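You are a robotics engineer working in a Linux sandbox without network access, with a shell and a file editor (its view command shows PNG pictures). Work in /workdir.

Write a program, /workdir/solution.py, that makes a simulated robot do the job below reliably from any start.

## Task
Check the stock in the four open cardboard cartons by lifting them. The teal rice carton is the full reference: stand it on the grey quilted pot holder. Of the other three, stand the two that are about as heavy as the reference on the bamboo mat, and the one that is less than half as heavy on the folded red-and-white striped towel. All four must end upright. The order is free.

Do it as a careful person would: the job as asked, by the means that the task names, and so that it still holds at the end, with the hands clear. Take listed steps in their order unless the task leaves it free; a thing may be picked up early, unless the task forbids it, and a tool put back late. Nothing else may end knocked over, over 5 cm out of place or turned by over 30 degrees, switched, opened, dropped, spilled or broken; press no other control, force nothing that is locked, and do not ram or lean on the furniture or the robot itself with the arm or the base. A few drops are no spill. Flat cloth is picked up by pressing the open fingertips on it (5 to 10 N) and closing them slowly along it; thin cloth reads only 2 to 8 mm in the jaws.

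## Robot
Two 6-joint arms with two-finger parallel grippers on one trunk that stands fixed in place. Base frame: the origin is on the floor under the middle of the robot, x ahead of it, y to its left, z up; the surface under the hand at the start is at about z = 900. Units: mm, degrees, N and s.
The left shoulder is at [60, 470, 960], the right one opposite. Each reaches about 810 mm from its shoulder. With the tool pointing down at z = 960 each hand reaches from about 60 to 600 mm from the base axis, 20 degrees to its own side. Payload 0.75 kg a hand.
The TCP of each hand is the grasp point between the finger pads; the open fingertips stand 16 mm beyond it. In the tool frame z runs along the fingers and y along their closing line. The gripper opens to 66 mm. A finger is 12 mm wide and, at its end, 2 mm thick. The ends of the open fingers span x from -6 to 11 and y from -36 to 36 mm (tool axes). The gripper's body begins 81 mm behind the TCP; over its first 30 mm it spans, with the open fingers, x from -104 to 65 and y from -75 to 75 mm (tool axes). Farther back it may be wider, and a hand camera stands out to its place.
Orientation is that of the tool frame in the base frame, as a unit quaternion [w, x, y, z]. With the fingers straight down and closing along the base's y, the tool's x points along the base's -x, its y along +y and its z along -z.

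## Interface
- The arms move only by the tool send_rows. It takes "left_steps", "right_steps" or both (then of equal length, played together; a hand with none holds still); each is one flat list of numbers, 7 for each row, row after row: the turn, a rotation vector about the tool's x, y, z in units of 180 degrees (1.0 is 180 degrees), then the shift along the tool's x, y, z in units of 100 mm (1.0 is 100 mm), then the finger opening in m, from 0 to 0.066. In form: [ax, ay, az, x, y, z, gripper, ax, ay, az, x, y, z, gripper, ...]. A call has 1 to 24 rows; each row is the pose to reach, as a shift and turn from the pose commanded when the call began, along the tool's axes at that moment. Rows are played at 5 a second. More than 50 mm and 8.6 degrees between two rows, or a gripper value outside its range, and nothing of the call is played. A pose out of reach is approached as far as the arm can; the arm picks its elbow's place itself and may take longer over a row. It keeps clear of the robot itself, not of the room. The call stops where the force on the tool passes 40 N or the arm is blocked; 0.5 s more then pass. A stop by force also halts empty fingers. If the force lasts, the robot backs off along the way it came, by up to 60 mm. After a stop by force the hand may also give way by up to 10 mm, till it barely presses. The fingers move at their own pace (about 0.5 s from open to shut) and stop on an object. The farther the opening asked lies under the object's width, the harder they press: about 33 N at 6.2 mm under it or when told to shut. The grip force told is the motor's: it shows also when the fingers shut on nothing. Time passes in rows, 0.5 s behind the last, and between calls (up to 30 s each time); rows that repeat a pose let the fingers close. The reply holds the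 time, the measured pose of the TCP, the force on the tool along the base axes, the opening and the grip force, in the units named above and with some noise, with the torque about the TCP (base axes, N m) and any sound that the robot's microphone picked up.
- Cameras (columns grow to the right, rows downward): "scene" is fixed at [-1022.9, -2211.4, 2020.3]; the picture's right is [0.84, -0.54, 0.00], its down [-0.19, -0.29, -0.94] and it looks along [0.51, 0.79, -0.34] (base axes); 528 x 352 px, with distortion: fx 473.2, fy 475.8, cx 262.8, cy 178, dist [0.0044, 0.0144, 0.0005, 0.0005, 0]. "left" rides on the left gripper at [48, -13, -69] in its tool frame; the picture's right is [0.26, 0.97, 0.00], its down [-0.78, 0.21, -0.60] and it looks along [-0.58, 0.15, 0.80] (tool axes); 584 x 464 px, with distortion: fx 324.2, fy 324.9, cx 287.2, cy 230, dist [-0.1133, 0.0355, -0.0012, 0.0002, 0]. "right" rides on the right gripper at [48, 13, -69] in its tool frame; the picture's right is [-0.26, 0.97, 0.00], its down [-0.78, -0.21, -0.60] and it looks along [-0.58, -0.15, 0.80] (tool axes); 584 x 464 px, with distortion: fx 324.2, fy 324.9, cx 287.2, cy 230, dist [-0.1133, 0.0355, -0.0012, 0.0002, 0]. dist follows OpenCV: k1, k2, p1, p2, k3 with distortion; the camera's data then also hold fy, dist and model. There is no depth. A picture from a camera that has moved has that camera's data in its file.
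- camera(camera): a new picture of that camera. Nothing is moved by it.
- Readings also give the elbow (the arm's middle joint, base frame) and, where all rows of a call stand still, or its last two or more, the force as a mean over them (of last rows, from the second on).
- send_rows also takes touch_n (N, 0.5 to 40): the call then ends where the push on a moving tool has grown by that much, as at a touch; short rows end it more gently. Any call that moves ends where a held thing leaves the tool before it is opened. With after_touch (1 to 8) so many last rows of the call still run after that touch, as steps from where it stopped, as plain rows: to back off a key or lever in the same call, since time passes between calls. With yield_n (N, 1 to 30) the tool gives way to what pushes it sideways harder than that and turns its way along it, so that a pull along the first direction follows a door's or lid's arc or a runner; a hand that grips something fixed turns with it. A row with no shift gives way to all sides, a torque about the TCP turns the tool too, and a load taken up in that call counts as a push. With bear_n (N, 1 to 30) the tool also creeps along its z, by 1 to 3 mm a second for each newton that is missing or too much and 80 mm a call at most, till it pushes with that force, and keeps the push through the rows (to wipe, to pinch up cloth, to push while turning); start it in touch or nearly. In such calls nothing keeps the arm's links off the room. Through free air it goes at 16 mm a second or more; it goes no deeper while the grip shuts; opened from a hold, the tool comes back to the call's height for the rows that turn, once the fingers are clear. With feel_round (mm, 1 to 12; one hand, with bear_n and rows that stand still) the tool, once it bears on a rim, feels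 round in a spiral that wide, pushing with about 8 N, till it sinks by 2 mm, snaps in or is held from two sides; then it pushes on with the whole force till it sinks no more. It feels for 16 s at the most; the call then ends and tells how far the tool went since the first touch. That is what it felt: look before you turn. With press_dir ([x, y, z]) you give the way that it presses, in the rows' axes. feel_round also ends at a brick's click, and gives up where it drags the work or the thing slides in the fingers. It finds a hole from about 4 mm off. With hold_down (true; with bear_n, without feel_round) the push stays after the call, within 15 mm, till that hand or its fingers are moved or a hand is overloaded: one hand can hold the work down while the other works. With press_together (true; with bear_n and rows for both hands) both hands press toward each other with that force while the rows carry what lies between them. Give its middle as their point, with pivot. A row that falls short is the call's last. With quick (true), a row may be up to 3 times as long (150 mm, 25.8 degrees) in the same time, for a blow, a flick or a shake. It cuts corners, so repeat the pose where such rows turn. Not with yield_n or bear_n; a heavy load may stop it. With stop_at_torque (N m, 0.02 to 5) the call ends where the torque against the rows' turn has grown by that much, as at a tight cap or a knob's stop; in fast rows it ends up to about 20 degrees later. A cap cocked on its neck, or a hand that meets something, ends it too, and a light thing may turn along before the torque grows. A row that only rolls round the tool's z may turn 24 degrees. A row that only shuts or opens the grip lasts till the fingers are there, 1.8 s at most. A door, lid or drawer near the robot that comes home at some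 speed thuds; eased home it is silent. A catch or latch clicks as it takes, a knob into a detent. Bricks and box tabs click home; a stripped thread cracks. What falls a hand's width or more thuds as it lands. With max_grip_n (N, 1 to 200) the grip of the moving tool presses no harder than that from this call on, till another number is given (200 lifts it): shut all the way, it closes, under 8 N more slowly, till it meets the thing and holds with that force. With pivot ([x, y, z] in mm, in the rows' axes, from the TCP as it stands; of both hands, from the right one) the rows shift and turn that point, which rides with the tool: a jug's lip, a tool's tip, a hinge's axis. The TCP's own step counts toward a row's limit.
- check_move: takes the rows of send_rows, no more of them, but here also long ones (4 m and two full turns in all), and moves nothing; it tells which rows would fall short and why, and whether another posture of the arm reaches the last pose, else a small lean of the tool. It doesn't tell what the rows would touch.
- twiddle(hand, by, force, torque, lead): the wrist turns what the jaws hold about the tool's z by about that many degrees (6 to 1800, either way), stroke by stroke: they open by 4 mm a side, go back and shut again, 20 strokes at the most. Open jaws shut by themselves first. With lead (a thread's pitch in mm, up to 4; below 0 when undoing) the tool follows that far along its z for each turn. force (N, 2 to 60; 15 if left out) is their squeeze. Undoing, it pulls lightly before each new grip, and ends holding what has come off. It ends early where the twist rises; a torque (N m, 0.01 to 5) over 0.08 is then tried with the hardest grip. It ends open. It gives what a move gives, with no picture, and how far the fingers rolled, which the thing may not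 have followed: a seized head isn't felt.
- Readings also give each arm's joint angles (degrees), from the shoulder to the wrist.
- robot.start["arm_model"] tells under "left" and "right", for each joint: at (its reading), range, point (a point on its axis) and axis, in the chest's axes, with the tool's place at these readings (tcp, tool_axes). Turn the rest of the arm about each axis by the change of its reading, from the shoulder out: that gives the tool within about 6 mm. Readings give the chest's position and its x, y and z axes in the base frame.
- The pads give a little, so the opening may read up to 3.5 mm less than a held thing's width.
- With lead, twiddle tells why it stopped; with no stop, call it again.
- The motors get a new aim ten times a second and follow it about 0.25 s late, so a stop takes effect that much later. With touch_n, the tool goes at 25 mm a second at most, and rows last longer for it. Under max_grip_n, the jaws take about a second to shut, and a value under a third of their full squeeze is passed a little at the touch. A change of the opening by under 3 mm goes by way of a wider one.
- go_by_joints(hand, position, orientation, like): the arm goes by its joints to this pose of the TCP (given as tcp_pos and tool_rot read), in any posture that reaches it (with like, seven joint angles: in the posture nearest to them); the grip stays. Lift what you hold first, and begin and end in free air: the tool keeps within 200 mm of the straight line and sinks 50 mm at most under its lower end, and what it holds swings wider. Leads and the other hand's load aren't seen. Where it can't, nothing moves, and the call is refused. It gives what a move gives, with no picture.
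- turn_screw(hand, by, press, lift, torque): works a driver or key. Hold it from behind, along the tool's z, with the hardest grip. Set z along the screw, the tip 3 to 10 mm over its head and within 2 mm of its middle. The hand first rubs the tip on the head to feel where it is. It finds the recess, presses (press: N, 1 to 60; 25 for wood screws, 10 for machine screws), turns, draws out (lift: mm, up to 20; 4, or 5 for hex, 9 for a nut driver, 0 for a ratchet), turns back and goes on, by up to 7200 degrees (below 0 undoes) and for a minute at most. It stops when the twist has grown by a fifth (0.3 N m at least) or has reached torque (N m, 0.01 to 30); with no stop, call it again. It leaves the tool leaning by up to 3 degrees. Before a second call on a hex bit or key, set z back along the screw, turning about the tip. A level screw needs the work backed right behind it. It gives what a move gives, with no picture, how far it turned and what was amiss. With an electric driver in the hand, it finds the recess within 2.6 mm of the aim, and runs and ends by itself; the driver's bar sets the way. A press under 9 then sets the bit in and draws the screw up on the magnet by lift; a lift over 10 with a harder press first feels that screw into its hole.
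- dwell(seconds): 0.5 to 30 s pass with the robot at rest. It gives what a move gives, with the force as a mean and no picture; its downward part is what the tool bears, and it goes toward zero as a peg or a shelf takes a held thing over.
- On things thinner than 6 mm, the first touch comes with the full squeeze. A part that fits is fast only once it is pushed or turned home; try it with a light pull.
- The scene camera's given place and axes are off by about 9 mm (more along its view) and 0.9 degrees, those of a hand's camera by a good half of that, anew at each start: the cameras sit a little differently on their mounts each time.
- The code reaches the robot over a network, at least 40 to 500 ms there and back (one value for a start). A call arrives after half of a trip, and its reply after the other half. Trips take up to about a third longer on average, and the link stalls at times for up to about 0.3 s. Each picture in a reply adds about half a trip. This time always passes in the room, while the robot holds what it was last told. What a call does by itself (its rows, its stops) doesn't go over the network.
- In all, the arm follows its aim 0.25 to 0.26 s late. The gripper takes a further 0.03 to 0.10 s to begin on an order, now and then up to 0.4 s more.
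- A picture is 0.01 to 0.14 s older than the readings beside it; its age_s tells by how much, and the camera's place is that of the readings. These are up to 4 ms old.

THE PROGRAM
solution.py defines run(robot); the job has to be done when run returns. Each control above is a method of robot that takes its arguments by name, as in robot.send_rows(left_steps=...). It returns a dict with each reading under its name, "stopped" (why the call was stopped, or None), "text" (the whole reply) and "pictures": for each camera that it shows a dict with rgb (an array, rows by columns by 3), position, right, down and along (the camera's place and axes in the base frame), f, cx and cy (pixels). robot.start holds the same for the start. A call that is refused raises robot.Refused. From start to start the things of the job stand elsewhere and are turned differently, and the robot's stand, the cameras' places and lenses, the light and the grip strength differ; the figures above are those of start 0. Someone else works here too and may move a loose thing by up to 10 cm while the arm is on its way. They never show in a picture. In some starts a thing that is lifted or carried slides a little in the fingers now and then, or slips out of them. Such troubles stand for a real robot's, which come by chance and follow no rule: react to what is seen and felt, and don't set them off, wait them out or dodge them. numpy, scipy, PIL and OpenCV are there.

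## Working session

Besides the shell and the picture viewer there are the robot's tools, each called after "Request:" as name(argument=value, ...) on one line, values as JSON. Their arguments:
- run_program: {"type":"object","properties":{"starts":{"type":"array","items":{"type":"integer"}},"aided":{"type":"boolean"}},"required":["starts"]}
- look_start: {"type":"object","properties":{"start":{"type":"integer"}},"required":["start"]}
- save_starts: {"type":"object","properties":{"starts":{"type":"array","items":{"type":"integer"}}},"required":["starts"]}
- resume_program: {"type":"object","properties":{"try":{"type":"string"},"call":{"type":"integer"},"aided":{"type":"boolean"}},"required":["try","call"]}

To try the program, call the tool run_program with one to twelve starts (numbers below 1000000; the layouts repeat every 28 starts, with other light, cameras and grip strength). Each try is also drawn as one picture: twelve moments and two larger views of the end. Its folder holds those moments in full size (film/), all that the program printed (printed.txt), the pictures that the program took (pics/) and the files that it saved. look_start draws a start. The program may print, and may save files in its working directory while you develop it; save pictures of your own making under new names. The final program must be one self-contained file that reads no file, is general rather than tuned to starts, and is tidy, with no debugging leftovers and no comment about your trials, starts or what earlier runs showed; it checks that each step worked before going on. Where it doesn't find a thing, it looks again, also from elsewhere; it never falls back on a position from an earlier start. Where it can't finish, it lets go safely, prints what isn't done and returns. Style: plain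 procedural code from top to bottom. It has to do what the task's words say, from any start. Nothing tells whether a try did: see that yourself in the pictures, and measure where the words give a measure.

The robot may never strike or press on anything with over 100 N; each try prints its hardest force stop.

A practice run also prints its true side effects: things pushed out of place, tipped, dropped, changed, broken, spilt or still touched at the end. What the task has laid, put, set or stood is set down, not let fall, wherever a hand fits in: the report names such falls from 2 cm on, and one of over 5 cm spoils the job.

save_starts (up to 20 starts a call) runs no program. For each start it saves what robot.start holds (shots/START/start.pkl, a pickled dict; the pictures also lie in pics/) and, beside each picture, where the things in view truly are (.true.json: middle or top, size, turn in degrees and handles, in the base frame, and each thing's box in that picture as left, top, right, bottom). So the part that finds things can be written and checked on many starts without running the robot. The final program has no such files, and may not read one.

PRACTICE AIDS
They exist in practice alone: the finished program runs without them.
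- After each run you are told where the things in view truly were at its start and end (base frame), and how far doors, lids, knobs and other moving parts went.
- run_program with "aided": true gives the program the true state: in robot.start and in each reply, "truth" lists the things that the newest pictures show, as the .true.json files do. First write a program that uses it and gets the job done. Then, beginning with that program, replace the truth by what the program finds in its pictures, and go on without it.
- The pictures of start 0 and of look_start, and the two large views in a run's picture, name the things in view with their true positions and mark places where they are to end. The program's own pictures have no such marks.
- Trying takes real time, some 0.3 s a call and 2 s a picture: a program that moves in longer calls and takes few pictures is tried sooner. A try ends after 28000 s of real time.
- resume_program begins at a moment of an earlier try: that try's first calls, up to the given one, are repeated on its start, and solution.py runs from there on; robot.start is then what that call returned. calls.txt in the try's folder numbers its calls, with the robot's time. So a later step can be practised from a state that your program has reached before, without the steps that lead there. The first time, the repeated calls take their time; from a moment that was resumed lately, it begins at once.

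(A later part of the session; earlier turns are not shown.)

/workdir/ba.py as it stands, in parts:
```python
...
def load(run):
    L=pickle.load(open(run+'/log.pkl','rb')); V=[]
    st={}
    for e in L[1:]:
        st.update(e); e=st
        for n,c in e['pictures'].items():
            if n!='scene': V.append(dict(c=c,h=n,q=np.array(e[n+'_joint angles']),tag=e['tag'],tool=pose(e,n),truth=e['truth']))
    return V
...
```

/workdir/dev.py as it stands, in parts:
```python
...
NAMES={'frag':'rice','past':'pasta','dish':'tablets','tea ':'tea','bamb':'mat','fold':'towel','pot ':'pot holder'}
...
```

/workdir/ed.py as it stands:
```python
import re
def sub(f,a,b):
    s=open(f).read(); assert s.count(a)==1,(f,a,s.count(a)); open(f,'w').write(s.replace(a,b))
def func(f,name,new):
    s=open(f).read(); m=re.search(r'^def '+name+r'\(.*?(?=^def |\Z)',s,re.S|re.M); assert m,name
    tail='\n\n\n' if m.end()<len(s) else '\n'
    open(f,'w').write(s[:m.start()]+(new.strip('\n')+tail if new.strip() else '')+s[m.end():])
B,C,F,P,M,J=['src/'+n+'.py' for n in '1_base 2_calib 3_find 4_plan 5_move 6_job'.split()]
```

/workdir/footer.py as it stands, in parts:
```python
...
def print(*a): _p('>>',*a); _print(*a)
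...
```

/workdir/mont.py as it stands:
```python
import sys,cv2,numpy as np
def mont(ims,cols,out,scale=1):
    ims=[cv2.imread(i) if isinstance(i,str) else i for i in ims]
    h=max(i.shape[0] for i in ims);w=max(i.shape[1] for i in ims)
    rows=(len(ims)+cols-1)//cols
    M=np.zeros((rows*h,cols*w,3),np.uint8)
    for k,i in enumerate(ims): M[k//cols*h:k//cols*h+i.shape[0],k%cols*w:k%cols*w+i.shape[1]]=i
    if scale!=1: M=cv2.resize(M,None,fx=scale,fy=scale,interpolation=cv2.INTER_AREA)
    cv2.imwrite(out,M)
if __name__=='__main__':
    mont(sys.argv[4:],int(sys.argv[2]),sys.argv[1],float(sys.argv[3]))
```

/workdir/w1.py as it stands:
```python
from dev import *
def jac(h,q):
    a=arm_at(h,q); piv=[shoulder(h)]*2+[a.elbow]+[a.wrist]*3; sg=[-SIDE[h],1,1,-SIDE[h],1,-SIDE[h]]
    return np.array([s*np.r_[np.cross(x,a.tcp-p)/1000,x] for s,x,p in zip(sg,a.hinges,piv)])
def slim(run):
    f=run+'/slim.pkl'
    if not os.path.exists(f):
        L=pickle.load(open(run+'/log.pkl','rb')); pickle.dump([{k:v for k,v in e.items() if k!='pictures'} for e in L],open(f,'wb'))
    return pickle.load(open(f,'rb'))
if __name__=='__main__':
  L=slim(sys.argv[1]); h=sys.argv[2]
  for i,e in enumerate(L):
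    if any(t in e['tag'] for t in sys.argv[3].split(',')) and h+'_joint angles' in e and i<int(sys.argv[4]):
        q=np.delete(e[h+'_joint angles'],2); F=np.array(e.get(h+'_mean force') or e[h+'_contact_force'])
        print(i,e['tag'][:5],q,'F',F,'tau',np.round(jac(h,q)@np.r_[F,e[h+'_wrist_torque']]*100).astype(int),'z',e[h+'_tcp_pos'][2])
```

Request:
run_program(starts=[26,3,8,23,24,5], aided=true)

```text
start 26: the program ran to its end; ended at 588 s after 299 calls; force stops 0; side effects: none; picture: runs/018_start26/film.png
truly, at the start (base frame, mm): fragrant rice box middle [451.0, -34.0, 985.0], turned -2.0 degrees; pot holder middle [568.0, 219.0, 906.0], turned -172.0 degrees; tea box middle [382.0, -349.0, 939.0], turned 175.0 degrees; folded tea towel middle [406.0, -540.0, 908.0], turned 35.0 degrees; pasta box middle [382.0, -122.0, 995.0], turned -160.0 degrees; bamboo mat middle [670.0, -200.0, 902.0], turned -90.0 degrees; dishwasher tablet box middle [403.0, -227.0, 987.0], turned 174.0 degrees
truly, at the end (base frame, mm): fragrant rice box middle [563.0, 233.0, 995.0], turned 143.0 degrees; pot holder middle [567.0, 219.0, 906.0], turned -172.0 degrees; tea box middle [404.0, -528.0, 956.0], turned 125.0 degrees; folded tea towel middle [406.0, -540.0, 908.0], turned 35.0 degrees; pasta box middle [640.0, -151.0, 1000.0], turned -165.0 degrees; bamboo mat middle [670.0, -200.0, 902.0], turned -90.0 degrees; dishwasher tablet box middle [639.0, -332.0, 992.0], turned 179.0 degrees
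The tea carton weighs 1.7 N.
The tablets carton weighs 6.5 N.
The pasta carton weighs 5.7 N.
The rice carton weighs 6.0 N.

start 3: the program ran to its end; ended at 572 s after 247 calls; force stops 0; side effects: none; picture: runs/018_start3/film.png
truly, at the start (base frame, mm): fragrant rice box middle [397.0, 49.0, 985.0], turned -2.0 degrees; pot holder middle [493.0, 274.0, 906.0], turned 146.0 degrees; tea box middle [387.0, -326.0, 939.0], turned 180.0 degrees; folded tea towel middle [601.0, -430.0, 908.0], turned 115.0 degrees; pasta box middle [381.0, -56.0, 995.0], turned 98.0 degrees; bamboo mat middle [662.0, -100.0, 902.0], turned -90.0 degrees; dishwasher tablet box middle [327.0, -180.0, 987.0], turned -178.0 degrees
truly, at the end (base frame, mm): fragrant rice box middle [490.0, 284.0, 996.0], turned 12.0 degrees; pot holder middle [493.0, 274.0, 906.0], turned 146.0 degrees; tea box middle [595.0, -425.0, 956.0], turned -156.0 degrees; folded tea towel middle [601.0, -430.0, 908.0], turned 115.0 degrees; pasta box middle [630.0, -68.0, 1000.0], turned 15.0 degrees; bamboo mat middle [662.0, -100.0, 902.0], turned -90.0 degrees; dishwasher tablet box middle [632.0, -231.0, 992.0], turned 179.0 degrees
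The rice carton weighs 5.8 N.
The tea carton weighs 1.6 N.
The tablets carton weighs 6.7 N.
The pasta carton weighs 5.8 N.

start 8: the program ran to its end; ended at 587 s after 254 calls; force stops 0; side effects: none; picture: runs/018_start8/film.png
truly, at the start (base frame, mm): fragrant rice box middle [380.0, 227.0, 985.0], turned 0.0 degrees; pot holder middle [489.0, 491.0, 906.0], turned 42.0 degrees; tea box middle [391.0, -136.0, 939.0], turned -171.0 degrees; folded tea towel middle [442.0, -308.0, 908.0], turned -8.0 degrees; pasta box middle [409.0, 106.0, 995.0], turned 10.0 degrees; bamboo mat middle [630.0, 47.0, 902.0], turned -90.0 degrees; dishwasher tablet box middle [394.0, 1.0, 987.0], turned 172.0 degrees
truly, at the end (base frame, mm): fragrant rice box middle [494.0, 485.0, 995.0], turned -4.0 degrees; pot holder middle [489.0, 491.0, 906.0], turned 42.0 degrees; tea box middle [438.0, -308.0, 956.0], turned -99.0 degrees; folded tea towel middle [442.0, -308.0, 908.0], turned -8.0 degrees; pasta box middle [578.0, 198.0, 1000.0], turned -1.0 degrees; bamboo mat middle [630.0, 47.0, 902.0], turned -90.0 degrees; dishwasher tablet box middle [578.0, -113.0, 992.0], turned 179.0 degrees
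The rice carton weighs 5.7 N.
The tea carton weighs 1.8 N.
The tablets carton weighs 6.7 N.
The pasta carton weighs 6.0 N.

start 23: the program ran to its end; ended at 633 s after 296 calls; force stops 0; side effects: none; picture: runs/018_start23/film.png
truly, at the start (base frame, mm): fragrant rice box middle [371.0, 230.0, 985.0], turned -150.0 degrees; pot holder middle [371.0, 476.0, 906.0], turned 93.0 degrees; tea box middle [405.0, -98.0, 939.0], turned -178.0 degrees; folded tea towel middle [425.0, -364.0, 908.0], turned 93.0 degrees; pasta box middle [413.0, 104.0, 995.0], turned -177.0 degrees; bamboo mat middle [630.0, 70.0, 902.0], turned -90.0 degrees; dishwasher tablet box middle [387.0, 7.0, 987.0], turned 170.0 degrees
truly, at the end (base frame, mm): fragrant rice box middle [391.0, 470.0, 995.0], turned -131.0 degrees; pot holder middle [371.0, 476.0, 906.0], turned 93.0 degrees; tea box middle [420.0, -364.0, 956.0], turned -178.0 degrees; folded tea towel middle [425.0, -364.0, 908.0], turned 93.0 degrees; pasta box middle [591.0, 55.0, 1000.0], turned 120.0 degrees; bamboo mat middle [630.0, 70.0, 902.0], turned -90.0 degrees; dishwasher tablet box middle [592.0, 223.0, 992.0], turned -180.0 degrees
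The rice carton weighs 5.8 N.
The tea carton weighs 1.6 N.
The pasta carton weighs 5.5 N.
The tablets carton weighs 6.5 N.

start 24: the program ran to its end; ended at 516 s after 249 calls; force stops 0; side effects: none; picture: runs/018_start24/film.png
truly, at the start (base frame, mm): fragrant rice box middle [389.0, 189.0, 985.0], turned 175.0 degrees; pot holder middle [385.0, 388.0, 906.0], turned 130.0 degrees; tea box middle [382.0, -155.0, 939.0], turned -5.0 degrees; folded tea towel middle [508.0, -355.0, 908.0], turned 76.0 degrees; pasta box middle [393.0, 92.0, 995.0], turned 10.0 degrees; bamboo mat middle [648.0, 13.0, 902.0], turned -89.0 degrees; dishwasher tablet box middle [358.0, -25.0, 987.0], turned 16.0 degrees
truly, at the end (base frame, mm): fragrant rice box middle [399.0, 382.0, 995.0], turned 177.0 degrees; pot holder middle [385.0, 388.0, 906.0], turned 130.0 degrees; tea box middle [506.0, -349.0, 956.0], turned -13.0 degrees; folded tea towel middle [509.0, -355.0, 908.0], turned 76.0 degrees; pasta box middle [607.0, 116.0, 1000.0], turned -43.0 degrees; bamboo mat middle [648.0, 13.0, 902.0], turned -89.0 degrees; dishwasher tablet box middle [595.0, -147.0, 992.0], turned 1.0 degrees
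The rice carton weighs 5.2 N.
The tea carton weighs 1.7 N.
The pasta carton weighs 5.6 N.
The tablets carton weighs 6.6 N.

start 5: the program ran to its end; ended at 499 s after 252 calls; force stops 0; side effects: none; picture: runs/018_start5/film.png
truly, at the start (base frame, mm): fragrant rice box middle [348.0, 122.0, 985.0], turned 170.0 degrees; pot holder middle [351.0, 438.0, 906.0], turned 170.0 degrees; tea box middle [340.0, -174.0, 939.0], turned 177.0 degrees; folded tea towel middle [474.0, -455.0, 908.0], turned -178.0 degrees; pasta box middle [337.0, 31.0, 995.0], turned -173.0 degrees; bamboo mat middle [580.0, -21.0, 902.0], turned -90.0 degrees; dishwasher tablet box middle [330.0, -71.0, 987.0], turned 0.0 degrees
truly, at the end (base frame, mm): fragrant rice box middle [350.0, 444.0, 995.0], turned 170.0 degrees; pot holder middle [347.0, 438.0, 906.0], turned 170.0 degrees; tea box middle [469.0, -448.0, 956.0], turned -179.0 degrees; folded tea towel middle [474.0, -455.0, 908.0], turned -178.0 degrees; pasta box middle [528.0, 144.0, 1000.0], turned 180.0 degrees; bamboo mat middle [580.0, -21.0, 902.0], turned -90.0 degrees; dishwasher tablet box middle [551.0, -149.0, 992.0], turned -2.0 degrees
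The rice carton weighs 5.8 N.
The tea carton weighs 1.4 N.
The tablets carton weighs 6.3 N.
The pasta carton weighs 5.9 N.
```

```bash
cd /workdir; python3 rep.py 018
```

```text
== 018_start3 ric m28 t1 pas m42 t0 tab m34 t0 tea m5 t0 cpu 38 cross [11, 11, 12, 11, 11]
  ric l t25 d30 c-1.7 W5.8 looks2 hov[0 1 1] ng3 dz-1 gerr[0 2 1] h32-35 tilt2 sd3 z11 t1 F31
  tea r t10 d36 c0.6 W1.6 looks2 hov[ 3 -1 -1] ng3 dz0 gerr[-1  2  0] h35-38 tilt2 sd3 z18 t2 F29
  tab r t35 d30 c2.8 W6.7 looks2 hov[ 4 -1  0] ng3 dz0 gerr[0 1 1] h34-42 tilt1 sd4 z6 t0 F34
  pas r t65 d36S c4.3 W5.8 looks2 hov[14 -5  0] ng3 dz1 gerr[-1 -1 -1] h33-45 tilt1 sd4 z5 t0 F29
== 018_start5 ric m34 t1 pas m17 t0 tab m35 t0 tea m1 t0 cpu 39 cross [7, 8, 9, 11, 11]
  ric l t5 d36 c-2.3 W5.8 looks2 hov[-2 -1  0] ng3 dz1 gerr[0 2 1] h35-40 tilt5 sd5 z11 t4 F28
   !! moved other pot holder [350.  438.    0.5 170.    0. ] -> [347.  438.    0.5 170.    0. ] in set_down rice call 58
  tea r t5 d36 c2.3 W1.4 looks2 hov[ 0  0 -1] ng3 dz1 gerr[0 0 2] h37-41 tilt3 sd4 z19 t4 F22
  tab r t35 d30 c1.4 W6.3 looks2 hov[ 1  0 -1] ng3 dz0 gerr[ 0 -1  2] h30-42 tilt1 sd5 z6 t0 F34
  pas l t-30 d27 c3.2 W5.9 looks2 hov[ 0 -2  0] ng3 dz0 gerr[1 1 1] h29-40 tilt2 sd4 z6 t2 F31
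== 018_start8 ric m33 t1 pas m27 t0 tab m12 t0 tea m7 t0 cpu 46 cross [5, 7, 6, 9, 13]
  ric l t5 d36 c-2.4 W5.7 looks2 hov[0 1 0] ng3 dz1 gerr[-1  4  1] h35-41 tilt2 sd4 z11 t3 F25
  tea r t5 d36 c0.4 W1.8 looks2 hov[ 2  0 -2] ng3 dz-3 gerr[-1 -1  2] h36-39 tilt4 sd4 z19 t5 F25
  tab r t-45 d18 c6.2 W6.7 looks2 hov[-1  1  0] ng4 dz-3 gerr[-1  4 -1] h30-44 tilt1 sd4 z6 t0 F36
  pas l t-30 d27 c2.8 W6.0 looks2 hov[1 0 0] ng3 dz-2 gerr[-1  1  0] h32-40 tilt2 sd3 z5 t1 F35
== 018_start23 ric m26 t1 pas m46 t0 tab m21 t0 tea m3 t0 cpu 59 cross [8, 9, 9, 9, 10, 13]
  ric l t5 d36 c-2.5 W5.8 looks2 hov[ 3 -1  0] ng3 dz1 gerr[0 1 0] h35-39 tilt3 sd4 z11 t3 F21
  tea r t25 d36 c1.2 W1.6 looks2 hov[ 2  0 -1] ng3 dz1 gerr[0 3 2] h34-40 tilt4 sd2 z23 t4 F18
  pas l t20 d36 c6.4 W5.5 looks2 hov[ 4 -1  0] ng4 dz0 gerr[-1  0  0] h37-37 tilt1 sd6 z0 t1 F29
  pas l t60 d36S c3.9 W looks2 hov[ 6  1 -3] h24-39 tilt1 sd5 z5 t0 F29
  tab l t30 d36 c2.4 W6.5 looks2 hov[-8  1  0] ng3 dz2 gerr[-1  0  1] h32-42 tilt1 sd4 z6 t1 F31
== 018_start24 ric m23 t1 pas m37 t0 tab m9 t0 tea m4 t0 cpu 41 cross [4, 5, 6, 8, 10]
  ric l t5 d36 c-2.6 W5.2 looks2 hov[ 0  0 -1] ng3 dz-0 gerr[0 4 2] h37-39 tilt3 sd4 z12 t3 F23
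  tea r t5 d36 c0.5 W1.7 looks2 hov[ 3  0 -2] ng3 dz2 gerr[0 0 2] h37-44 tilt4 sd3 z18 t3 F20
  pas l t50 d36S c4.7 W5.6 looks2 hov[5 0 1] ng3 dz1 gerr[-1  1  0] h39-43 tilt1 sd4 z5 t0 F33
  tab r t-40 d24 c5.0 W6.6 looks2 hov[ 1 -1  1] ng3 dz-0 gerr[ 1 -4  0] h32-42 tilt1 sd4 z4 t0 F35
== 018_start26 ric m30 t1 pas m44 t0 tab m33 t0 tea m-2 t0 cpu 63 cross [9, 9, 9, 7, 10, 12]
  tea r t5 d36 c0.4 W1.7 looks2 hov[ 1  0 -2] ng3 dz2 gerr[ 0 -4  2] h37-41 tilt4 sd3 z19 t4 F20
  tab r t35 d30 c3.1 W6.5 looks2 hov[-8 -1 -1] ng3 dz-0 gerr[ 0 -5  2] h24-34 tilt1 sd4 z4 t0 F31
  pas r t55 d36S c4.0 W5.7 looks2 hov[13 -3  0] ng3 dz1 gerr[-1  1  0] h27-37 tilt1 sd4 z5 t0 F31
  ric r t50 d36S c2.0 W6.0 looks2 hov[12 -5 -2] ng3 dz2 gerr[1 1 2] h43-48 tilt2 sd7 z0 t1 F29
  ric l t25 d30 c-1.6 W looks2 hov[-1  0  0] h23-44 tilt1 sd4 z11 t1 F33
   !! moved other pot holder [ 569.   218.     0.5 -172.     0. ] -> [ 567.   219.     0.5 -172.     0. ] in set_down rice call 273
```

```bash
cd /workdir && python3 - <<'E'
import pickle
from mont import mont
L=pickle.load(open('runs/018_start24/log.pkl','rb'))
ims=[]
for e in L:
    if e['call']=='camera' and e['tag'].split()[0] in('lift','carry','set_down'):
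        ims.append(list(e['pictures'].values())[0]['rgb'][...,::-1])
mont(ims,4,'v/m2.png',0.7)
E
```

```text
(no output)
```

View /workdir/v/m2.png

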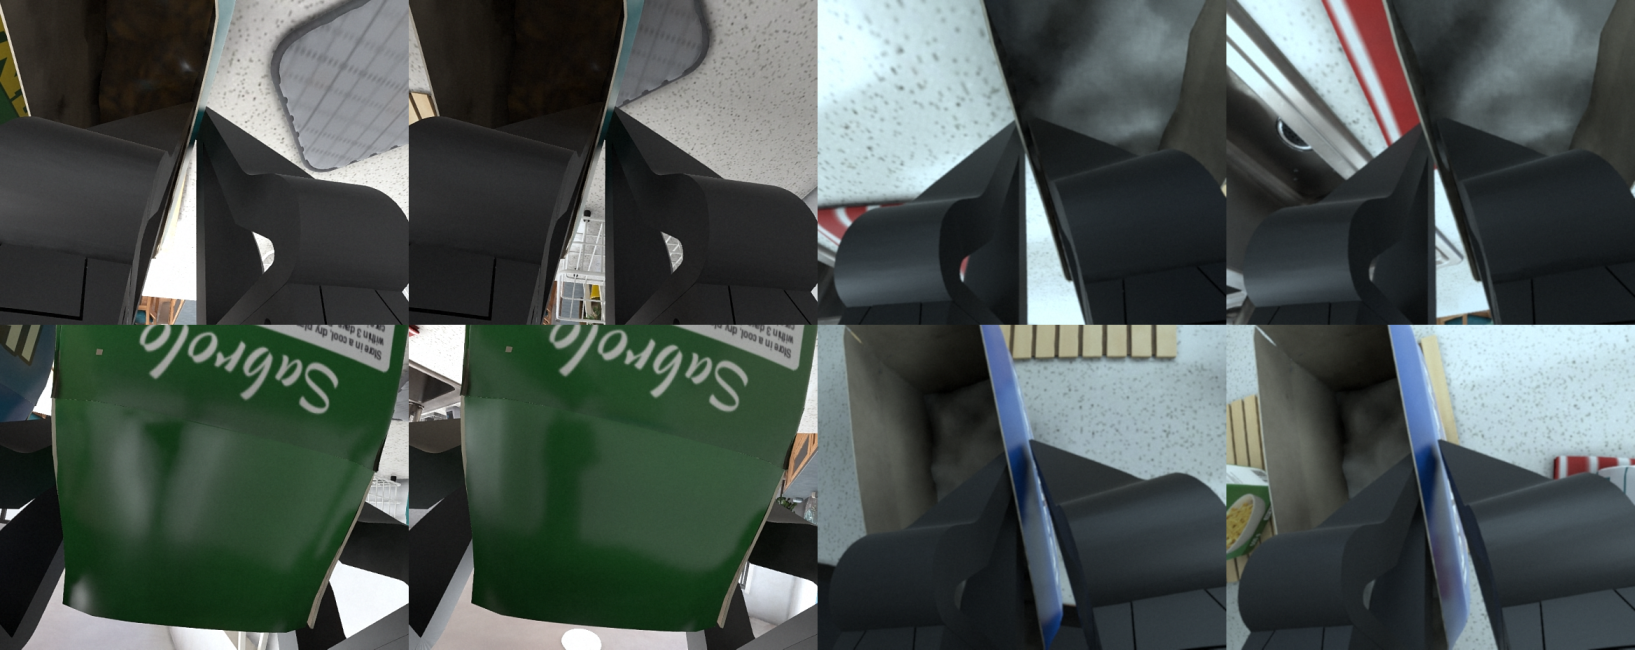

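Request:
run_program(starts=[11,12,13,15,17,19,21,25,27,38,42,44], aided=true)

```text
start 11: the program ran to its end; ended at 466 s after 246 calls; force stops 0; side effects: none; picture: runs/019_start11/film.png
truly, at the start (base frame, mm): fragrant rice box middle [322.0, 49.0, 985.0], turned 171.0 degrees; pot holder middle [353.0, 318.0, 906.0], turned -169.0 degrees; tea box middle [392.0, -280.0, 939.0], turned 0.0 degrees; folded tea towel middle [338.0, -430.0, 908.0], turned 103.0 degrees; pasta box middle [338.0, -53.0, 995.0], turned -177.0 degrees; bamboo mat middle [656.0, -113.0, 902.0], turned 94.0 degrees; dishwasher tablet box middle [363.0, -191.0, 987.0], turned -178.0 degrees
truly, at the end (base frame, mm): fragrant rice box middle [349.0, 325.0, 995.0], turned -169.0 degrees; pot holder middle [353.0, 318.0, 906.0], turned -169.0 degrees; tea box middle [334.0, -425.0, 956.0], turned 13.0 degrees; folded tea towel middle [339.0, -429.0, 908.0], turned 103.0 degrees; pasta box middle [624.0, -101.0, 1000.0], turned -179.0 degrees; bamboo mat middle [656.0, -113.0, 902.0], turned 94.0 degrees; dishwasher tablet box middle [628.0, -262.0, 992.0], turned -177.0 degrees
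The rice carton weighs 5.8 N.
The tablets carton weighs 6.5 N.
The tea carton weighs 1.6 N.
The pasta carton weighs 6.0 N.

start 12: the program ran to its end; ended at 485 s after 250 calls; force stops 0; side effects: none; picture: runs/019_start12/film.png
truly, at the start (base frame, mm): fragrant rice box middle [380.0, 176.0, 985.0], turned 0.0 degrees; pot holder middle [401.0, 358.0, 906.0], turned -6.0 degrees; tea box middle [365.0, -257.0, 939.0], turned 3.0 degrees; folded tea towel middle [557.0, -391.0, 908.0], turned -16.0 degrees; pasta box middle [348.0, 79.0, 995.0], turned 166.0 degrees; bamboo mat middle [630.0, -4.0, 902.0], turned -90.0 degrees; dishwasher tablet box middle [365.0, -31.0, 987.0], turned -8.0 degrees
truly, at the end (base frame, mm): fragrant rice box middle [399.0, 331.0, 995.0], turned -5.0 degrees; pot holder middle [401.0, 357.0, 906.0], turned -6.0 degrees; tea box middle [554.0, -396.0, 956.0], turned 74.0 degrees; folded tea towel middle [557.0, -391.0, 908.0], turned -16.0 degrees; pasta box middle [593.0, 104.0, 1000.0], turned 133.0 degrees; bamboo mat middle [630.0, -4.0, 902.0], turned -90.0 degrees; dishwasher tablet box middle [587.0, -154.0, 992.0], turned 0.0 degrees
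The rice carton weighs 5.5 N.
The tea carton weighs 1.5 N.
The tablets carton weighs 6.7 N.
The pasta carton weighs 5.8 N.

start 13: the program ran to its end; ended at 605 s after 290 calls; force stops 0; side effects: none; picture: runs/019_start13/film.png
truly, at the start (base frame, mm): fragrant rice box middle [380.0, 182.0, 985.0], turned 0.0 degrees; pot holder middle [412.0, 399.0, 906.0], turned 158.0 degrees; tea box middle [380.0, -178.0, 939.0], turned 0.0 degrees; folded tea towel middle [456.0, -453.0, 908.0], turned 25.0 degrees; pasta box middle [358.0, 59.0, 995.0], turned 153.0 degrees; bamboo mat middle [630.0, 2.0, 902.0], turned -90.0 degrees; dishwasher tablet box middle [400.0, -68.0, 987.0], turned -4.0 degrees
truly, at the end (base frame, mm): fragrant rice box middle [414.0, 415.0, 995.0], turned -22.0 degrees; pot holder middle [413.0, 400.0, 906.0], turned 157.0 degrees; tea box middle [453.0, -446.0, 956.0], turned -157.0 degrees; folded tea towel middle [459.0, -452.0, 908.0], turned 25.0 degrees; pasta box middle [601.0, 108.0, 1000.0], turned 149.0 degrees; bamboo mat middle [630.0, 2.0, 902.0], turned -90.0 degrees; dishwasher tablet box middle [593.0, -147.0, 992.0], turned -1.0 degrees
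The rice carton weighs 5.0 N.
The tea carton weighs 1.9 N.
The tablets carton weighs 6.8 N.
The pasta carton weighs 5.9 N.

start 15: the program ran to its end; ended at 542 s after 249 calls; force stops 0; side effects: none; picture: runs/019_start15/film.png
truly, at the start (base frame, mm): fragrant rice box middle [380.0, 113.0, 985.0], turned 0.0 degrees; pot holder middle [526.0, 337.0, 906.0], turned -45.0 degrees; tea box middle [380.0, -247.0, 939.0], turned 0.0 degrees; folded tea towel middle [434.0, -448.0, 908.0], turned 67.0 degrees; pasta box middle [371.0, 17.0, 995.0], turned -164.0 degrees; bamboo mat middle [630.0, -67.0, 902.0], turned -90.0 degrees; dishwasher tablet box middle [372.0, -106.0, 987.0], turned 158.0 degrees
truly, at the end (base frame, mm): fragrant rice box middle [509.0, 330.0, 995.0], turned 2.0 degrees; pot holder middle [529.0, 337.0, 906.0], turned -45.0 degrees; tea box middle [429.0, -447.0, 956.0], turned -23.0 degrees; folded tea towel middle [435.0, -448.0, 908.0], turned 67.0 degrees; pasta box middle [586.0, -33.0, 1000.0], turned -165.0 degrees; bamboo mat middle [630.0, -67.0, 902.0], turned -90.0 degrees; dishwasher tablet box middle [599.0, -199.0, 992.0], turned 178.0 degrees
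The rice carton weighs 5.9 N.
The tea carton weighs 1.9 N.
The tablets carton weighs 6.3 N.
The pasta carton weighs 6.0 N.

start 17: the program ran to its end; ended at 609 s after 271 calls; force stops 0; side effects: none; picture: runs/019_start17/film.png
truly, at the start (base frame, mm): fragrant rice box middle [330.0, 154.0, 985.0], turned 0.0 degrees; pot holder middle [405.0, 424.0, 906.0], turned 57.0 degrees; tea box middle [330.0, -206.0, 939.0], turned 0.0 degrees; folded tea towel middle [402.0, -391.0, 908.0], turned 86.0 degrees; pasta box middle [342.0, 60.0, 995.0], turned -151.0 degrees; bamboo mat middle [580.0, -26.0, 902.0], turned -90.0 degrees; dishwasher tablet box middle [342.0, -97.0, 987.0], turned -166.0 degrees
truly, at the end (base frame, mm): fragrant rice box middle [417.0, 415.0, 995.0], turned 12.0 degrees; pot holder middle [405.0, 424.0, 906.0], turned 57.0 degrees; tea box middle [399.0, -389.0, 956.0], turned -4.0 degrees; folded tea towel middle [402.0, -391.0, 908.0], turned 87.0 degrees; pasta box middle [538.0, 34.0, 1000.0], turned -136.0 degrees; bamboo mat middle [580.0, -26.0, 902.0], turned -90.0 degrees; dishwasher tablet box middle [563.0, -163.0, 992.0], turned 179.0 degrees
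The rice carton weighs 5.8 N.
The tablets carton weighs 6.7 N.
The tea carton needs another go: it isn't where it was.
The tea carton weighs 1.6 N.
The pasta carton weighs 5.7 N.

start 19: the program ran to its end; ended at 528 s after 261 calls; force stops 0; side effects: pasta box tipped; pasta box was dropped, not set down; picture: runs/019_start19/film.png
truly, at the start (base frame, mm): fragrant rice box middle [418.0, 125.0, 985.0], turned -139.0 degrees; pot holder middle [547.0, 392.0, 906.0], turned 135.0 degrees; tea box middle [372.0, -224.0, 939.0], turned -5.0 degrees; folded tea towel middle [374.0, -394.0, 908.0], turned 17.0 degrees; pasta box middle [380.0, 29.0, 995.0], turned 0.0 degrees; bamboo mat middle [630.0, -41.0, 902.0], turned -90.0 degrees; dishwasher tablet box middle [362.0, -97.0, 987.0], turned -25.0 degrees
truly, at the end (base frame, mm): fragrant rice box middle [549.0, 389.0, 995.0], turned -150.0 degrees; pot holder middle [544.0, 388.0, 906.0], turned 135.0 degrees; tea box middle [374.0, -395.0, 956.0], turned 16.0 degrees; folded tea towel middle [375.0, -394.0, 908.0], turned 17.0 degrees; pasta box middle [275.0, 232.0, 61.0], turned -32.0 degrees; bamboo mat middle [630.0, -41.0, 902.0], turned -90.0 degrees; dishwasher tablet box middle [586.0, -186.0, 992.0], turned -1.0 degrees
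The rice carton weighs 5.4 N.
The tea carton weighs 1.4 N.
The tablets carton weighs 6.8 N.
The pasta carton needs another go: it slipped out of the fingers.
Not done: the pasta carton isn't seen standing on the mat.

start 21: the program ran to its end; ended at 488 s after 248 calls; force stops 0; side effects: none; picture: runs/019_start21/film.png
truly, at the start (base frame, mm): fragrant rice box middle [401.0, 84.0, 985.0], turned -7.0 degrees; pot holder middle [560.0, 283.0, 906.0], turned 101.0 degrees; tea box middle [314.0, -308.0, 939.0], turned 175.0 degrees; folded tea towel middle [537.0, -444.0, 908.0], turned -5.0 degrees; pasta box middle [376.0, -17.0, 995.0], turned 30.0 degrees; bamboo mat middle [630.0, -100.0, 902.0], turned -90.0 degrees; dishwasher tablet box middle [324.0, -150.0, 987.0], turned 168.0 degrees
truly, at the end (base frame, mm): fragrant rice box middle [564.0, 288.0, 995.0], turned 12.0 degrees; pot holder middle [557.0, 282.0, 906.0], turned 101.0 degrees; tea box middle [533.0, -441.0, 956.0], turned -96.0 degrees; folded tea towel middle [537.0, -444.0, 908.0], turned -5.0 degrees; pasta box middle [603.0, -34.0, 1000.0], turned 32.0 degrees; bamboo mat middle [630.0, -100.0, 902.0], turned -90.0 degrees; dishwasher tablet box middle [604.0, -227.0, 992.0], turned 179.0 degrees
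The rice carton weighs 6.1 N.
The tea carton weighs 1.5 N.
The tablets carton weighs 6.5 N.
The pasta carton weighs 5.3 N.

start 25: the program ran to its end; ended at 468 s after 243 calls; force stops 0; side effects: none; picture: runs/019_start25/film.png
truly, at the start (base frame, mm): fragrant rice box middle [330.0, 125.0, 985.0], turned 0.0 degrees; pot holder middle [374.0, 326.0, 906.0], turned 86.0 degrees; tea box middle [330.0, -235.0, 939.0], turned 0.0 degrees; folded tea towel middle [462.0, -410.0, 908.0], turned 55.0 degrees; pasta box middle [351.0, 2.0, 995.0], turned 148.0 degrees; bamboo mat middle [580.0, -55.0, 902.0], turned -90.0 degrees; dishwasher tablet box middle [312.0, -152.0, 987.0], turned 0.0 degrees
truly, at the end (base frame, mm): fragrant rice box middle [380.0, 317.0, 995.0], turned -4.0 degrees; pot holder middle [374.0, 326.0, 906.0], turned 86.0 degrees; tea box middle [458.0, -407.0, 956.0], turned -36.0 degrees; folded tea towel middle [462.0, -410.0, 908.0], turned 55.0 degrees; pasta box middle [554.0, 52.0, 1000.0], turned 149.0 degrees; bamboo mat middle [580.0, -55.0, 902.0], turned -90.0 degrees; dishwasher tablet box middle [560.0, -184.0, 992.0], turned -1.0 degrees
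The rice carton weighs 5.8 N.
The tablets carton weighs 6.3 N.
The tea carton weighs 1.7 N.
The pasta carton weighs 5.8 N.

start 27: the program ran to its end; ended at 532 s after 243 calls; force stops 0; side effects: none; picture: runs/019_start27/film.png
truly, at the start (base frame, mm): fragrant rice box middle [372.0, 125.0, 985.0], turned -2.0 degrees; pot holder middle [447.0, 319.0, 906.0], turned -175.0 degrees; tea box middle [360.0, -230.0, 939.0], turned -35.0 degrees; folded tea towel middle [477.0, -415.0, 909.0], turned 112.0 degrees; pasta box middle [342.0, 20.0, 995.0], turned 0.0 degrees; bamboo mat middle [592.0, -50.0, 902.0], turned -90.0 degrees; dishwasher tablet box middle [342.0, -100.0, 987.0], turned 0.0 degrees
truly, at the end (base frame, mm): fragrant rice box middle [443.0, 325.0, 995.0], turned 5.0 degrees; pot holder middle [447.0, 319.0, 906.0], turned -175.0 degrees; tea box middle [475.0, -419.0, 956.0], turned 24.0 degrees; folded tea towel middle [478.0, -414.0, 908.0], turned 112.0 degrees; pasta box middle [561.0, 59.0, 1000.0], turned -31.0 degrees; bamboo mat middle [592.0, -50.0, 902.0], turned -90.0 degrees; dishwasher tablet box middle [568.0, -153.0, 992.0], turned 15.0 degrees
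The rice carton weighs 5.6 N.
The tablets carton weighs 6.6 N.
The tea carton weighs 1.9 N.
The pasta carton weighs 5.9 N.

start 38: the program ran to its end; ended at 519 s after 250 calls; force stops 0; side effects: none; picture: runs/019_start38/film.png
truly, at the start (base frame, mm): fragrant rice box middle [404.0, 251.0, 985.0], turned -2.0 degrees; pot holder middle [431.0, 492.0, 906.0], turned -175.0 degrees; tea box middle [411.0, -80.0, 939.0], turned 0.0 degrees; folded tea towel middle [514.0, -255.0, 908.0], turned -126.0 degrees; pasta box middle [382.0, 155.0, 995.0], turned -14.0 degrees; bamboo mat middle [684.0, 136.0, 902.0], turned 92.0 degrees; dishwasher tablet box middle [392.0, 36.0, 987.0], turned 21.0 degrees
truly, at the end (base frame, mm): fragrant rice box middle [426.0, 504.0, 995.0], turned 5.0 degrees; pot holder middle [431.0, 492.0, 906.0], turned -175.0 degrees; tea box middle [512.0, -250.0, 956.0], turned -35.0 degrees; folded tea towel middle [514.0, -255.0, 908.0], turned -126.0 degrees; pasta box middle [636.0, 135.0, 1000.0], turned -29.0 degrees; bamboo mat middle [684.0, 136.0, 902.0], turned 92.0 degrees; dishwasher tablet box middle [631.0, 286.0, 992.0], turned 2.0 degrees
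The rice carton weighs 5.6 N.
The tea carton weighs 0.6 N.
The pasta carton weighs 5.8 N.
The tablets carton weighs 6.5 N.

start 42: the simulator could not run this start; take another

start 44: the program ran to its end; ended at 502 s after 248 calls; force stops 0; side effects: none; picture: runs/019_start44/film.png
truly, at the start (base frame, mm): fragrant rice box middle [330.0, 160.0, 985.0], turned 0.0 degrees; pot holder middle [352.0, 339.0, 906.0], turned 15.0 degrees; tea box middle [290.0, -253.0, 939.0], turned 67.0 degrees; folded tea towel middle [343.0, -466.0, 909.0], turned 72.0 degrees; pasta box middle [298.0, 58.0, 995.0], turned 173.0 degrees; bamboo mat middle [580.0, -20.0, 902.0], turned -90.0 degrees; dishwasher tablet box middle [339.0, -52.0, 987.0], turned 18.0 degrees
truly, at the end (base frame, mm): fragrant rice box middle [353.0, 315.0, 995.0], turned 15.0 degrees; pot holder middle [353.0, 338.0, 906.0], turned 15.0 degrees; tea box middle [335.0, -466.0, 956.0], turned 71.0 degrees; folded tea towel middle [342.0, -466.0, 908.0], turned 72.0 degrees; pasta box middle [526.0, 130.0, 1000.0], turned 179.0 degrees; bamboo mat middle [580.0, -20.0, 902.0], turned -90.0 degrees; dishwasher tablet box middle [548.0, -148.0, 992.0], turned -1.0 degrees
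The rice carton weighs 5.6 N.
The tablets carton weighs 6.6 N.
The tea carton weighs 1.3 N.
The pasta carton weighs 6.0 N.
```

```bash
cd /workdir && python3 rep.py 019 > v/r.txt; grep -v "^  [a-z][a-z][a-z] [lr] .*looks2.* h[23][0-9]-[34][0-9] .*F[123][0-9]$" v/r.txt
```

```text
== 019_start11 ric m33 t1 pas m47 t0 tab m26 t0 tea m5 t0 cpu 39 cross [7, 9, 9, 8, 9]
  pas r t65 d36S c4.1 W6.0 looks2 hov[-4 -1  1] ng3 dz-14 gerr[-1  7 -1] h16-22 tilt2 sd3 z5 t0 F30
== 019_start12 ric m34 t1 pas m38 t0 tab m22 t0 tea m3 t0 cpu 40 cross [9, 7, 9, 10, 12]
== 019_start13 ric m30 t1 pas m44 t0 tab m24 t0 tea m2 t0 cpu 49 cross [3, 5, 4, 5, 9, 11]
   !! moved other towel [ 457. -453.    0.   25.    0.] -> [ 459. -452.    0.   25.    0.] in set_down tea call 153
== 019_start15 ric m25 t1 pas m30 t0 tab m33 t0 tea m3 t0 cpu 46 cross [1, 5, 5, 7, 11]
   !! moved other pot holder [526.  337.    0.5 -45.    0. ] -> [528.  337.    0.5 -45.    0. ] in set_down rice call 54
== 019_start17 ric m30 t1 pas m35 t0 tab m36 t0 tea m5 t0 cpu 47 cross [6, 10, 9, 9, 11, 13]
  tea r t5 d36 c0.4 W looks3 hov[ 24  40 -48] F17
   !! moved tea [ 330. -206.    0.    0.    0.] -> [ 328. -135.    0.   -2.    0.] in close_in tea call 136
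   weak find tea 1 0 40 [ 357.2 -165.6  133.2] err [ 29.2 -30.6 -44.8] [29 67 88 50]
   weak find tea 1 6 40 [ 364.4 -157.6  147.6] err [ 36.4 -22.6 -30.4] [22 54 87 81]
>> The tea carton needs another go: it isn't where it was.
== 019_start19 ric m26 t1 pas m-282 t90 tab m20 t0 tea m4 t0 cpu 54 cross [6, 8, 7, 10, 36]
   !! moved other pot holder [547.  392.    0.5 135.    0. ] -> [545.  389.    0.5 135.    0. ] in set_down rice call 61
  pas l t60 d36S c3.8 W looks2 hov[7 0 1] ng3 dz-1 gerr[ -3   0 -27] F26
   !! moved pasta [376.  27.  15.   0.   1.] -> [325.  29.  33.   0.   0.] in let_go pasta call 217
>> The pasta carton needs another go: it slipped out of the fingers.
   !! moved pasta [325.  29.  33.   0.   0.] -> [357. 213.  67.  28.  32.] in let_go pasta call 218
   !! moved pasta [357. 213.  67.  28.  32.] -> [273. 343. 187.  31.  40.] in let_go pasta call 219
   !! moved pasta [280. 341. 182.  31.  41.] -> [ 267.  205. -895.   87.   62.] in let_go pasta call 221
   !! moved pasta [ 267.  205. -895.   87.   62.] -> [ 275.  232. -934.  -32.   90.] in survey call 222
== 019_start21 ric m34 t1 pas m46 t0 tab m38 t0 tea m5 t0 cpu 40 cross [3, 3, 3, 4, 8]
   !! moved other pot holder [559.  283.    0.5 101.    0. ] -> [557.  283.    0.5 101.    0. ] in set_down rice call 57
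== 019_start25 ric m33 t1 pas m47 t0 tab m44 t0 tea m3 t0 cpu 41 cross [7, 10, 10, 9, 11]
== 019_start27 ric m32 t1 pas m42 t0 tab m34 t0 tea m3 t0 cpu 38 cross [4, 7, 8, 6, 9]
== 019_start38 ric m32 t1 pas m25 t0 tab m17 t0 tea m3 t0 cpu 44 cross [8, 10, 11, 13, 13]
== 019_start44 ric m30 t1 pas m25 t0 tab m32 t0 tea m3 t0 cpu 41 cross [6, 9, 10, 9, 10]
```

```bash
cd /workdir && grep -A32 "PLAN pasta" runs/019_start19/dev.txt | cut -c1-200; python3 - <<'E'
from w1 import *
L=slim('runs/019_start19')
for i in range(211,222):
    e=L[i]; t=[x for x in e.get('truth',[]) if x['name'].startswith('past')]
    print(i,e['call'],e['clock'],e.get('left_tcp_pos'),e.get('left_grip_width'),e.get('left_finger_force'),(e['stopped'] or '')[:160],[(x['centre'],x['tilt']) for x in t],[l for l in e['text'].split('\n') if 'sound' in l or 'heard' in l])
E
```

```text
PLAN pasta left tilt 60.0 depth 36 w 56 [386.3  27.2  -0.2] [497.   50.7  -8.3] [607.7  74.1 -16.4] cost 3.8
-- close_in pasta call 193 t 390.2
   find pasta 1 2 40 [387.9  27.7  -1.3] err [ 7.9 -1.3 -1.3] [ 96  97  85 100]
   mv 196 miss [-0.8  2.5  7.2] y2.5 pos [ 324.1   26.7 1117.4] el 73 F [  4 -22   4] S-10.4 g 66.1 0.1 T [380.  29.   0.   0.   0.]
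   mv 197 miss [-0.1 -0.6  0.3] y-0.6 pos [ 323.4   29.7 1124.4] el 73 F [ 1 -1 -9] S-9.4 g 66.1 0.1 T [380.  29.   0.   0.   0.]
   find pasta 1 0 40 [394.6  27.8  -0.5] err [14.6 -1.2 -0.5] [ 57  96  85 100]
   mv 199 miss [-0.1 -1.5 -2.8] y-1.5 pos [ 323.5   30.4 1127.5] el 73 F [-2  9 -7] S-1.0 g 66.1 0.1 T [380.  29.   0.   0.   0.]
   load 2.05
-- grasp pasta call 203 t 416.2
   mv 205 miss [ 0.1  0.5 -0.3] y0.5 pos [ 332.8   28.3 1114. ] el 74 F [-1 -2  7] S5.8 g 66.1 0.1 T [380.  29.   0.   0.   0.]
   mv 206 miss [-1.3 -0.9  1.9] y-0.9 pos [ 361.9   29.2 1079.7] el 77 F [-2  0  4] S4.6 g 66.1 0.0 T [380.  29.   0.   0.   0.]
   mv 207 miss [-1.2 -0.4 -1.4] y-0.5 pos [ 377.3   28.5 1065. ] el 78 F [-1 -3  5] S3.7 g 66.1 0.1 T [380.  29.   0.   0.   0.]
-- lift pasta call 208 t 425.6
   mv 210 miss [-0.3  0.2 12.1] y0.2 pos [ 376.5   27.8 1093.6] el 72 F [ 1 -5 -7] S-10.2 g 49.8 31.3 T [374.  30.   1.   1.   1.]
   mv 211 miss [-2.5  1.2  8.7] y1.1 pos [ 378.7   26.9 1097. ] el 71 F [  2  -5 -10] S-14.0 g 49.8 32.2 T [377.  28.   5.   1.   0.]
   mv 212 miss [-1.3  1.1 -0.7] y1.1 pos [ 377.4   27.  1106.4] el 72 F [  9 -24  -1] S-18.0 g 49.8 31.7 T [377.  27.  14.   0.   1.]
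   load 6.84
-- let_go pasta call 216 t 440.7
   !! moved pasta [376.  27.  15.   0.   1.] -> [325.  29.  33.   0.   0.] in let_go pasta call 217
   mv 217 miss [-2.6 -1.4 -0.5] y-1.4 pos [ 325.8   28.6 1125.1] el 72 F [  8 -24  -1] S-17.6 g 49.8 32.0 T [325.  29.  33.   0.   0.]
>> The pasta carton needs another go: it slipped out of the fingers.
   !! moved pasta [325.  29.  33.   0.   0.] -> [357. 213.  67.  28.  32.] in let_go pasta call 218
   !! moved pasta [357. 213.  67.  28.  32.] -> [273. 343. 187.  31.  40.] in let_go pasta call 219
   !! moved pasta [273. 343. 187.  31.  40.] -> [280. 341. 182.  31.  41.] in let_go pasta call 220
   !! moved pasta [280. 341. 182.  31.  41.] -> [ 267.  205. -895.   87.   62.] in let_go pasta call 221
-- survey call 221 t 452.0
   !! moved pasta [ 267.  205. -895.   87.   62.] -> [ 275.  232. -934.  -32.   90.] in survey call 222
   find pasta 8 7 120 [264.8 145.   48.7] err [-10.2 -87.   80.7] [ 11  99   1 100]
   find pasta 8 7 None [ 397.4 -579.6    0.4] err [ 122.4 -811.6   32.4] [ 55  91   4 100]
   find tablets 8 7 120 [ 590.6 -189.6   -1.2] err [ 4.6 -3.6 -0.2] [ 96  96  95 100]
   find rice 8 7 120 [554.  382.7  29.8] err [ 5.  -6.3 -0.2] [80 94 92 77]
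   find tea 8 7 120 [ 375.9 -396.3   15.6] err [ 1.9 -1.3 -0.4] [ 92  88  92 100]
   find towel 8 7 120 [ 374.9 -394.3   15.8] err [-0.1 -0.3 -1.2] [53 74 77 85]
211 send_rows 429.6 [380.4, 37.7, 1092.2] 49.8 32.2  [([377.0, 28.0, 1000.0], 0)] []
212 send_rows 431.0 [379.8, 37.7, 1100.5] 49.8 31.7  [([377.0, 27.0, 1009.0], 1)] []
213 send_rows 433.4 [380.1, 32.8, 1088.3] 49.8 32.2  [([378.0, 20.0, 997.0], 2)] []
214 send_rows 435.8 [379.1, 38.3, 1099.8] 49.8 31.5  [([377.0, 28.0, 1008.0], 1)] []
215 send_rows 438.3 [379.3, 33.1, 1088.1] 49.8 31.5  [([377.0, 21.0, 996.0], 2)] []
216 send_rows 440.7 [378.7, 37.7, 1101.2] 49.8 31.9  [([376.0, 27.0, 1010.0], 1)] []
217 send_rows 442.9 [328.3, 39.2, 1119.7] 49.8 32.0  [([325.0, 29.0, 1028.0], 0)] []
218 send_rows 446.3 [396.6, 245.0, 1141.8] 50.1 31.9  [([357.0, 213.0, 1062.0], 32)] []
219 send_rows 449.7 [287.9, 405.9, 1258.3] 49.8 31.8  [([273.0, 343.0, 1182.0], 40)] []
220 go_by_joints 450.6 [296.5, 405.3, 1252.6] 49.8 32.2  [([280.0, 341.0, 1177.0], 41)] []
221 send_rows 452.0 [296.4, 403.0, 1253.3] 65.8 0.0  [([267.0, 205.0, 100.0], 62)] ['heard: thud, thud']
```

```bash
cd /workdir && cat > w4.py <<'E'
from w1 import *
import re
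rows={}
for r in sorted(sum([glob.glob('runs/'+a+'*') for a in sys.argv[1:]],[])):
    L=slim(r); plans=re.findall(r'PLAN (\w+) (\w+) tilt (\S+) depth (\d+) w (\S+)|-- lift (\w+) call (\d+)',open(r+'/dev.txt').read())
    for a,b in zip(plans,plans[1:]):
        if b[6]:
            n,h=a[:2]; i=int(b[6]); j=i+1
            while j<len(L) and L[j]['tag'].split()[0] in('lift','carry'): j+=1
            w=[e[h+'_grip_width'] for e in L[i:j] if h+'_grip_width' in e]
            d=[e[h+'_tcp_pos'][2]-x['centre'][2] for e in L[i:j] if h+'_tcp_pos' in e for x in e.get('truth') or [] if NAMES.get(x['name'][:4])==n and 'rack' not in x['name']]
            rows.setdefault((n,float(a[4])>5),[]).append(f"{r.split('start')[1]}:t{float(a[2]):.0f} {w[0]}>{min(w)}"+(f" SL{max(d)-d[0]:.0f}" if d and max(d)-d[0]>5 else ''))
for k,v in rows.items(): print(k,'|'.join(v))
E
python3 w4.py 014_start26 018 019
```

```text
('tea', False) 26:t5 3.6>3.4|23:t25 4.0>3.6|24:t5 3.1>3.1|26:t5 3.2>3.1|3:t10 4.0>3.9|5:t5 4.2>3.8|8:t5 4.0>3.6|11:t5 4.6>4.6|12:t5 4.8>4.6|13:t5 4.9>4.6|13:t5 4.9>4.9 SL6|15:t5 4.6>4.6|17:t5 3.8>3.8|19:t10 4.5>4.5|21:t5 4.1>3.8|25:t5 4.7>4.7|27:t5 3.8>3.6|38:t5 4.8>4.6|44:t5 3.8>3.8
('tablets', False) 26:t-35 5.2>5.2 SL8|23:t30 4.0>4.0|24:t-40 5.1>5.1|26:t35 5.2>5.2|3:t35 5.1>5.1|5:t35 5.3>4.9|8:t-45 2.9>2.9|11:t35 5.1>5.1|12:t40 2.7>2.7|13:t-40 2.7>2.7 SL7|15:t35 5.1>5.1|17:t35 5.2>5.2|19:t35 5.3>5.3 SL8|21:t30 4.3>4.3|25:t30 5.2>5.2|27:t35 5.0>5.0|38:t40 5.2>2.7|44:t30 5.0>5.0
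('pasta', False) 26:t25 4.2>2.7 SL29|23:t20 4.0>4.0|5:t-30 5.3>4.9|8:t-30 5.0>5.0|44:t-30 5.0>5.0
('rice', True) 26:t60 47.1>47.1|26:t60 47.1>47.1|26:t60 47.1>46.9|26:t50 47.1>47.1
('rice', False) 23:t5 3.6>3.3|24:t5 3.3>3.3|26:t25 5.1>5.1|3:t25 5.2>5.1|5:t5 3.4>3.4|8:t5 3.6>3.2|11:t10 3.5>3.2|12:t5 3.7>3.4|13:t5 3.5>3.2 SL5|15:t10 3.8>3.8|17:t5 3.6>3.6|19:t-10 3.4>3.4|21:t20 4.1>4.1|25:t5 3.4>3.1|27:t5 4.0>3.6|38:t5 4.0>3.8|44:t5 3.6>3.4
('pasta', True) 23:t60 54.8>54.8|24:t50 54.8>54.8 SL9|26:t55 54.9>54.7|3:t65 54.9>54.9|11:t65 53.6>52.9|12:t50 54.9>54.9|13:t50 54.8>54.8 SL8|15:t65 54.7>54.7|17:t60 55.0>55.0|19:t60 54.9>49.8 SL27|21:t60 55.1>55.1|25:t50 54.9>54.9|27:t50 54.8>54.8|38:t55 54.8>54.6
```

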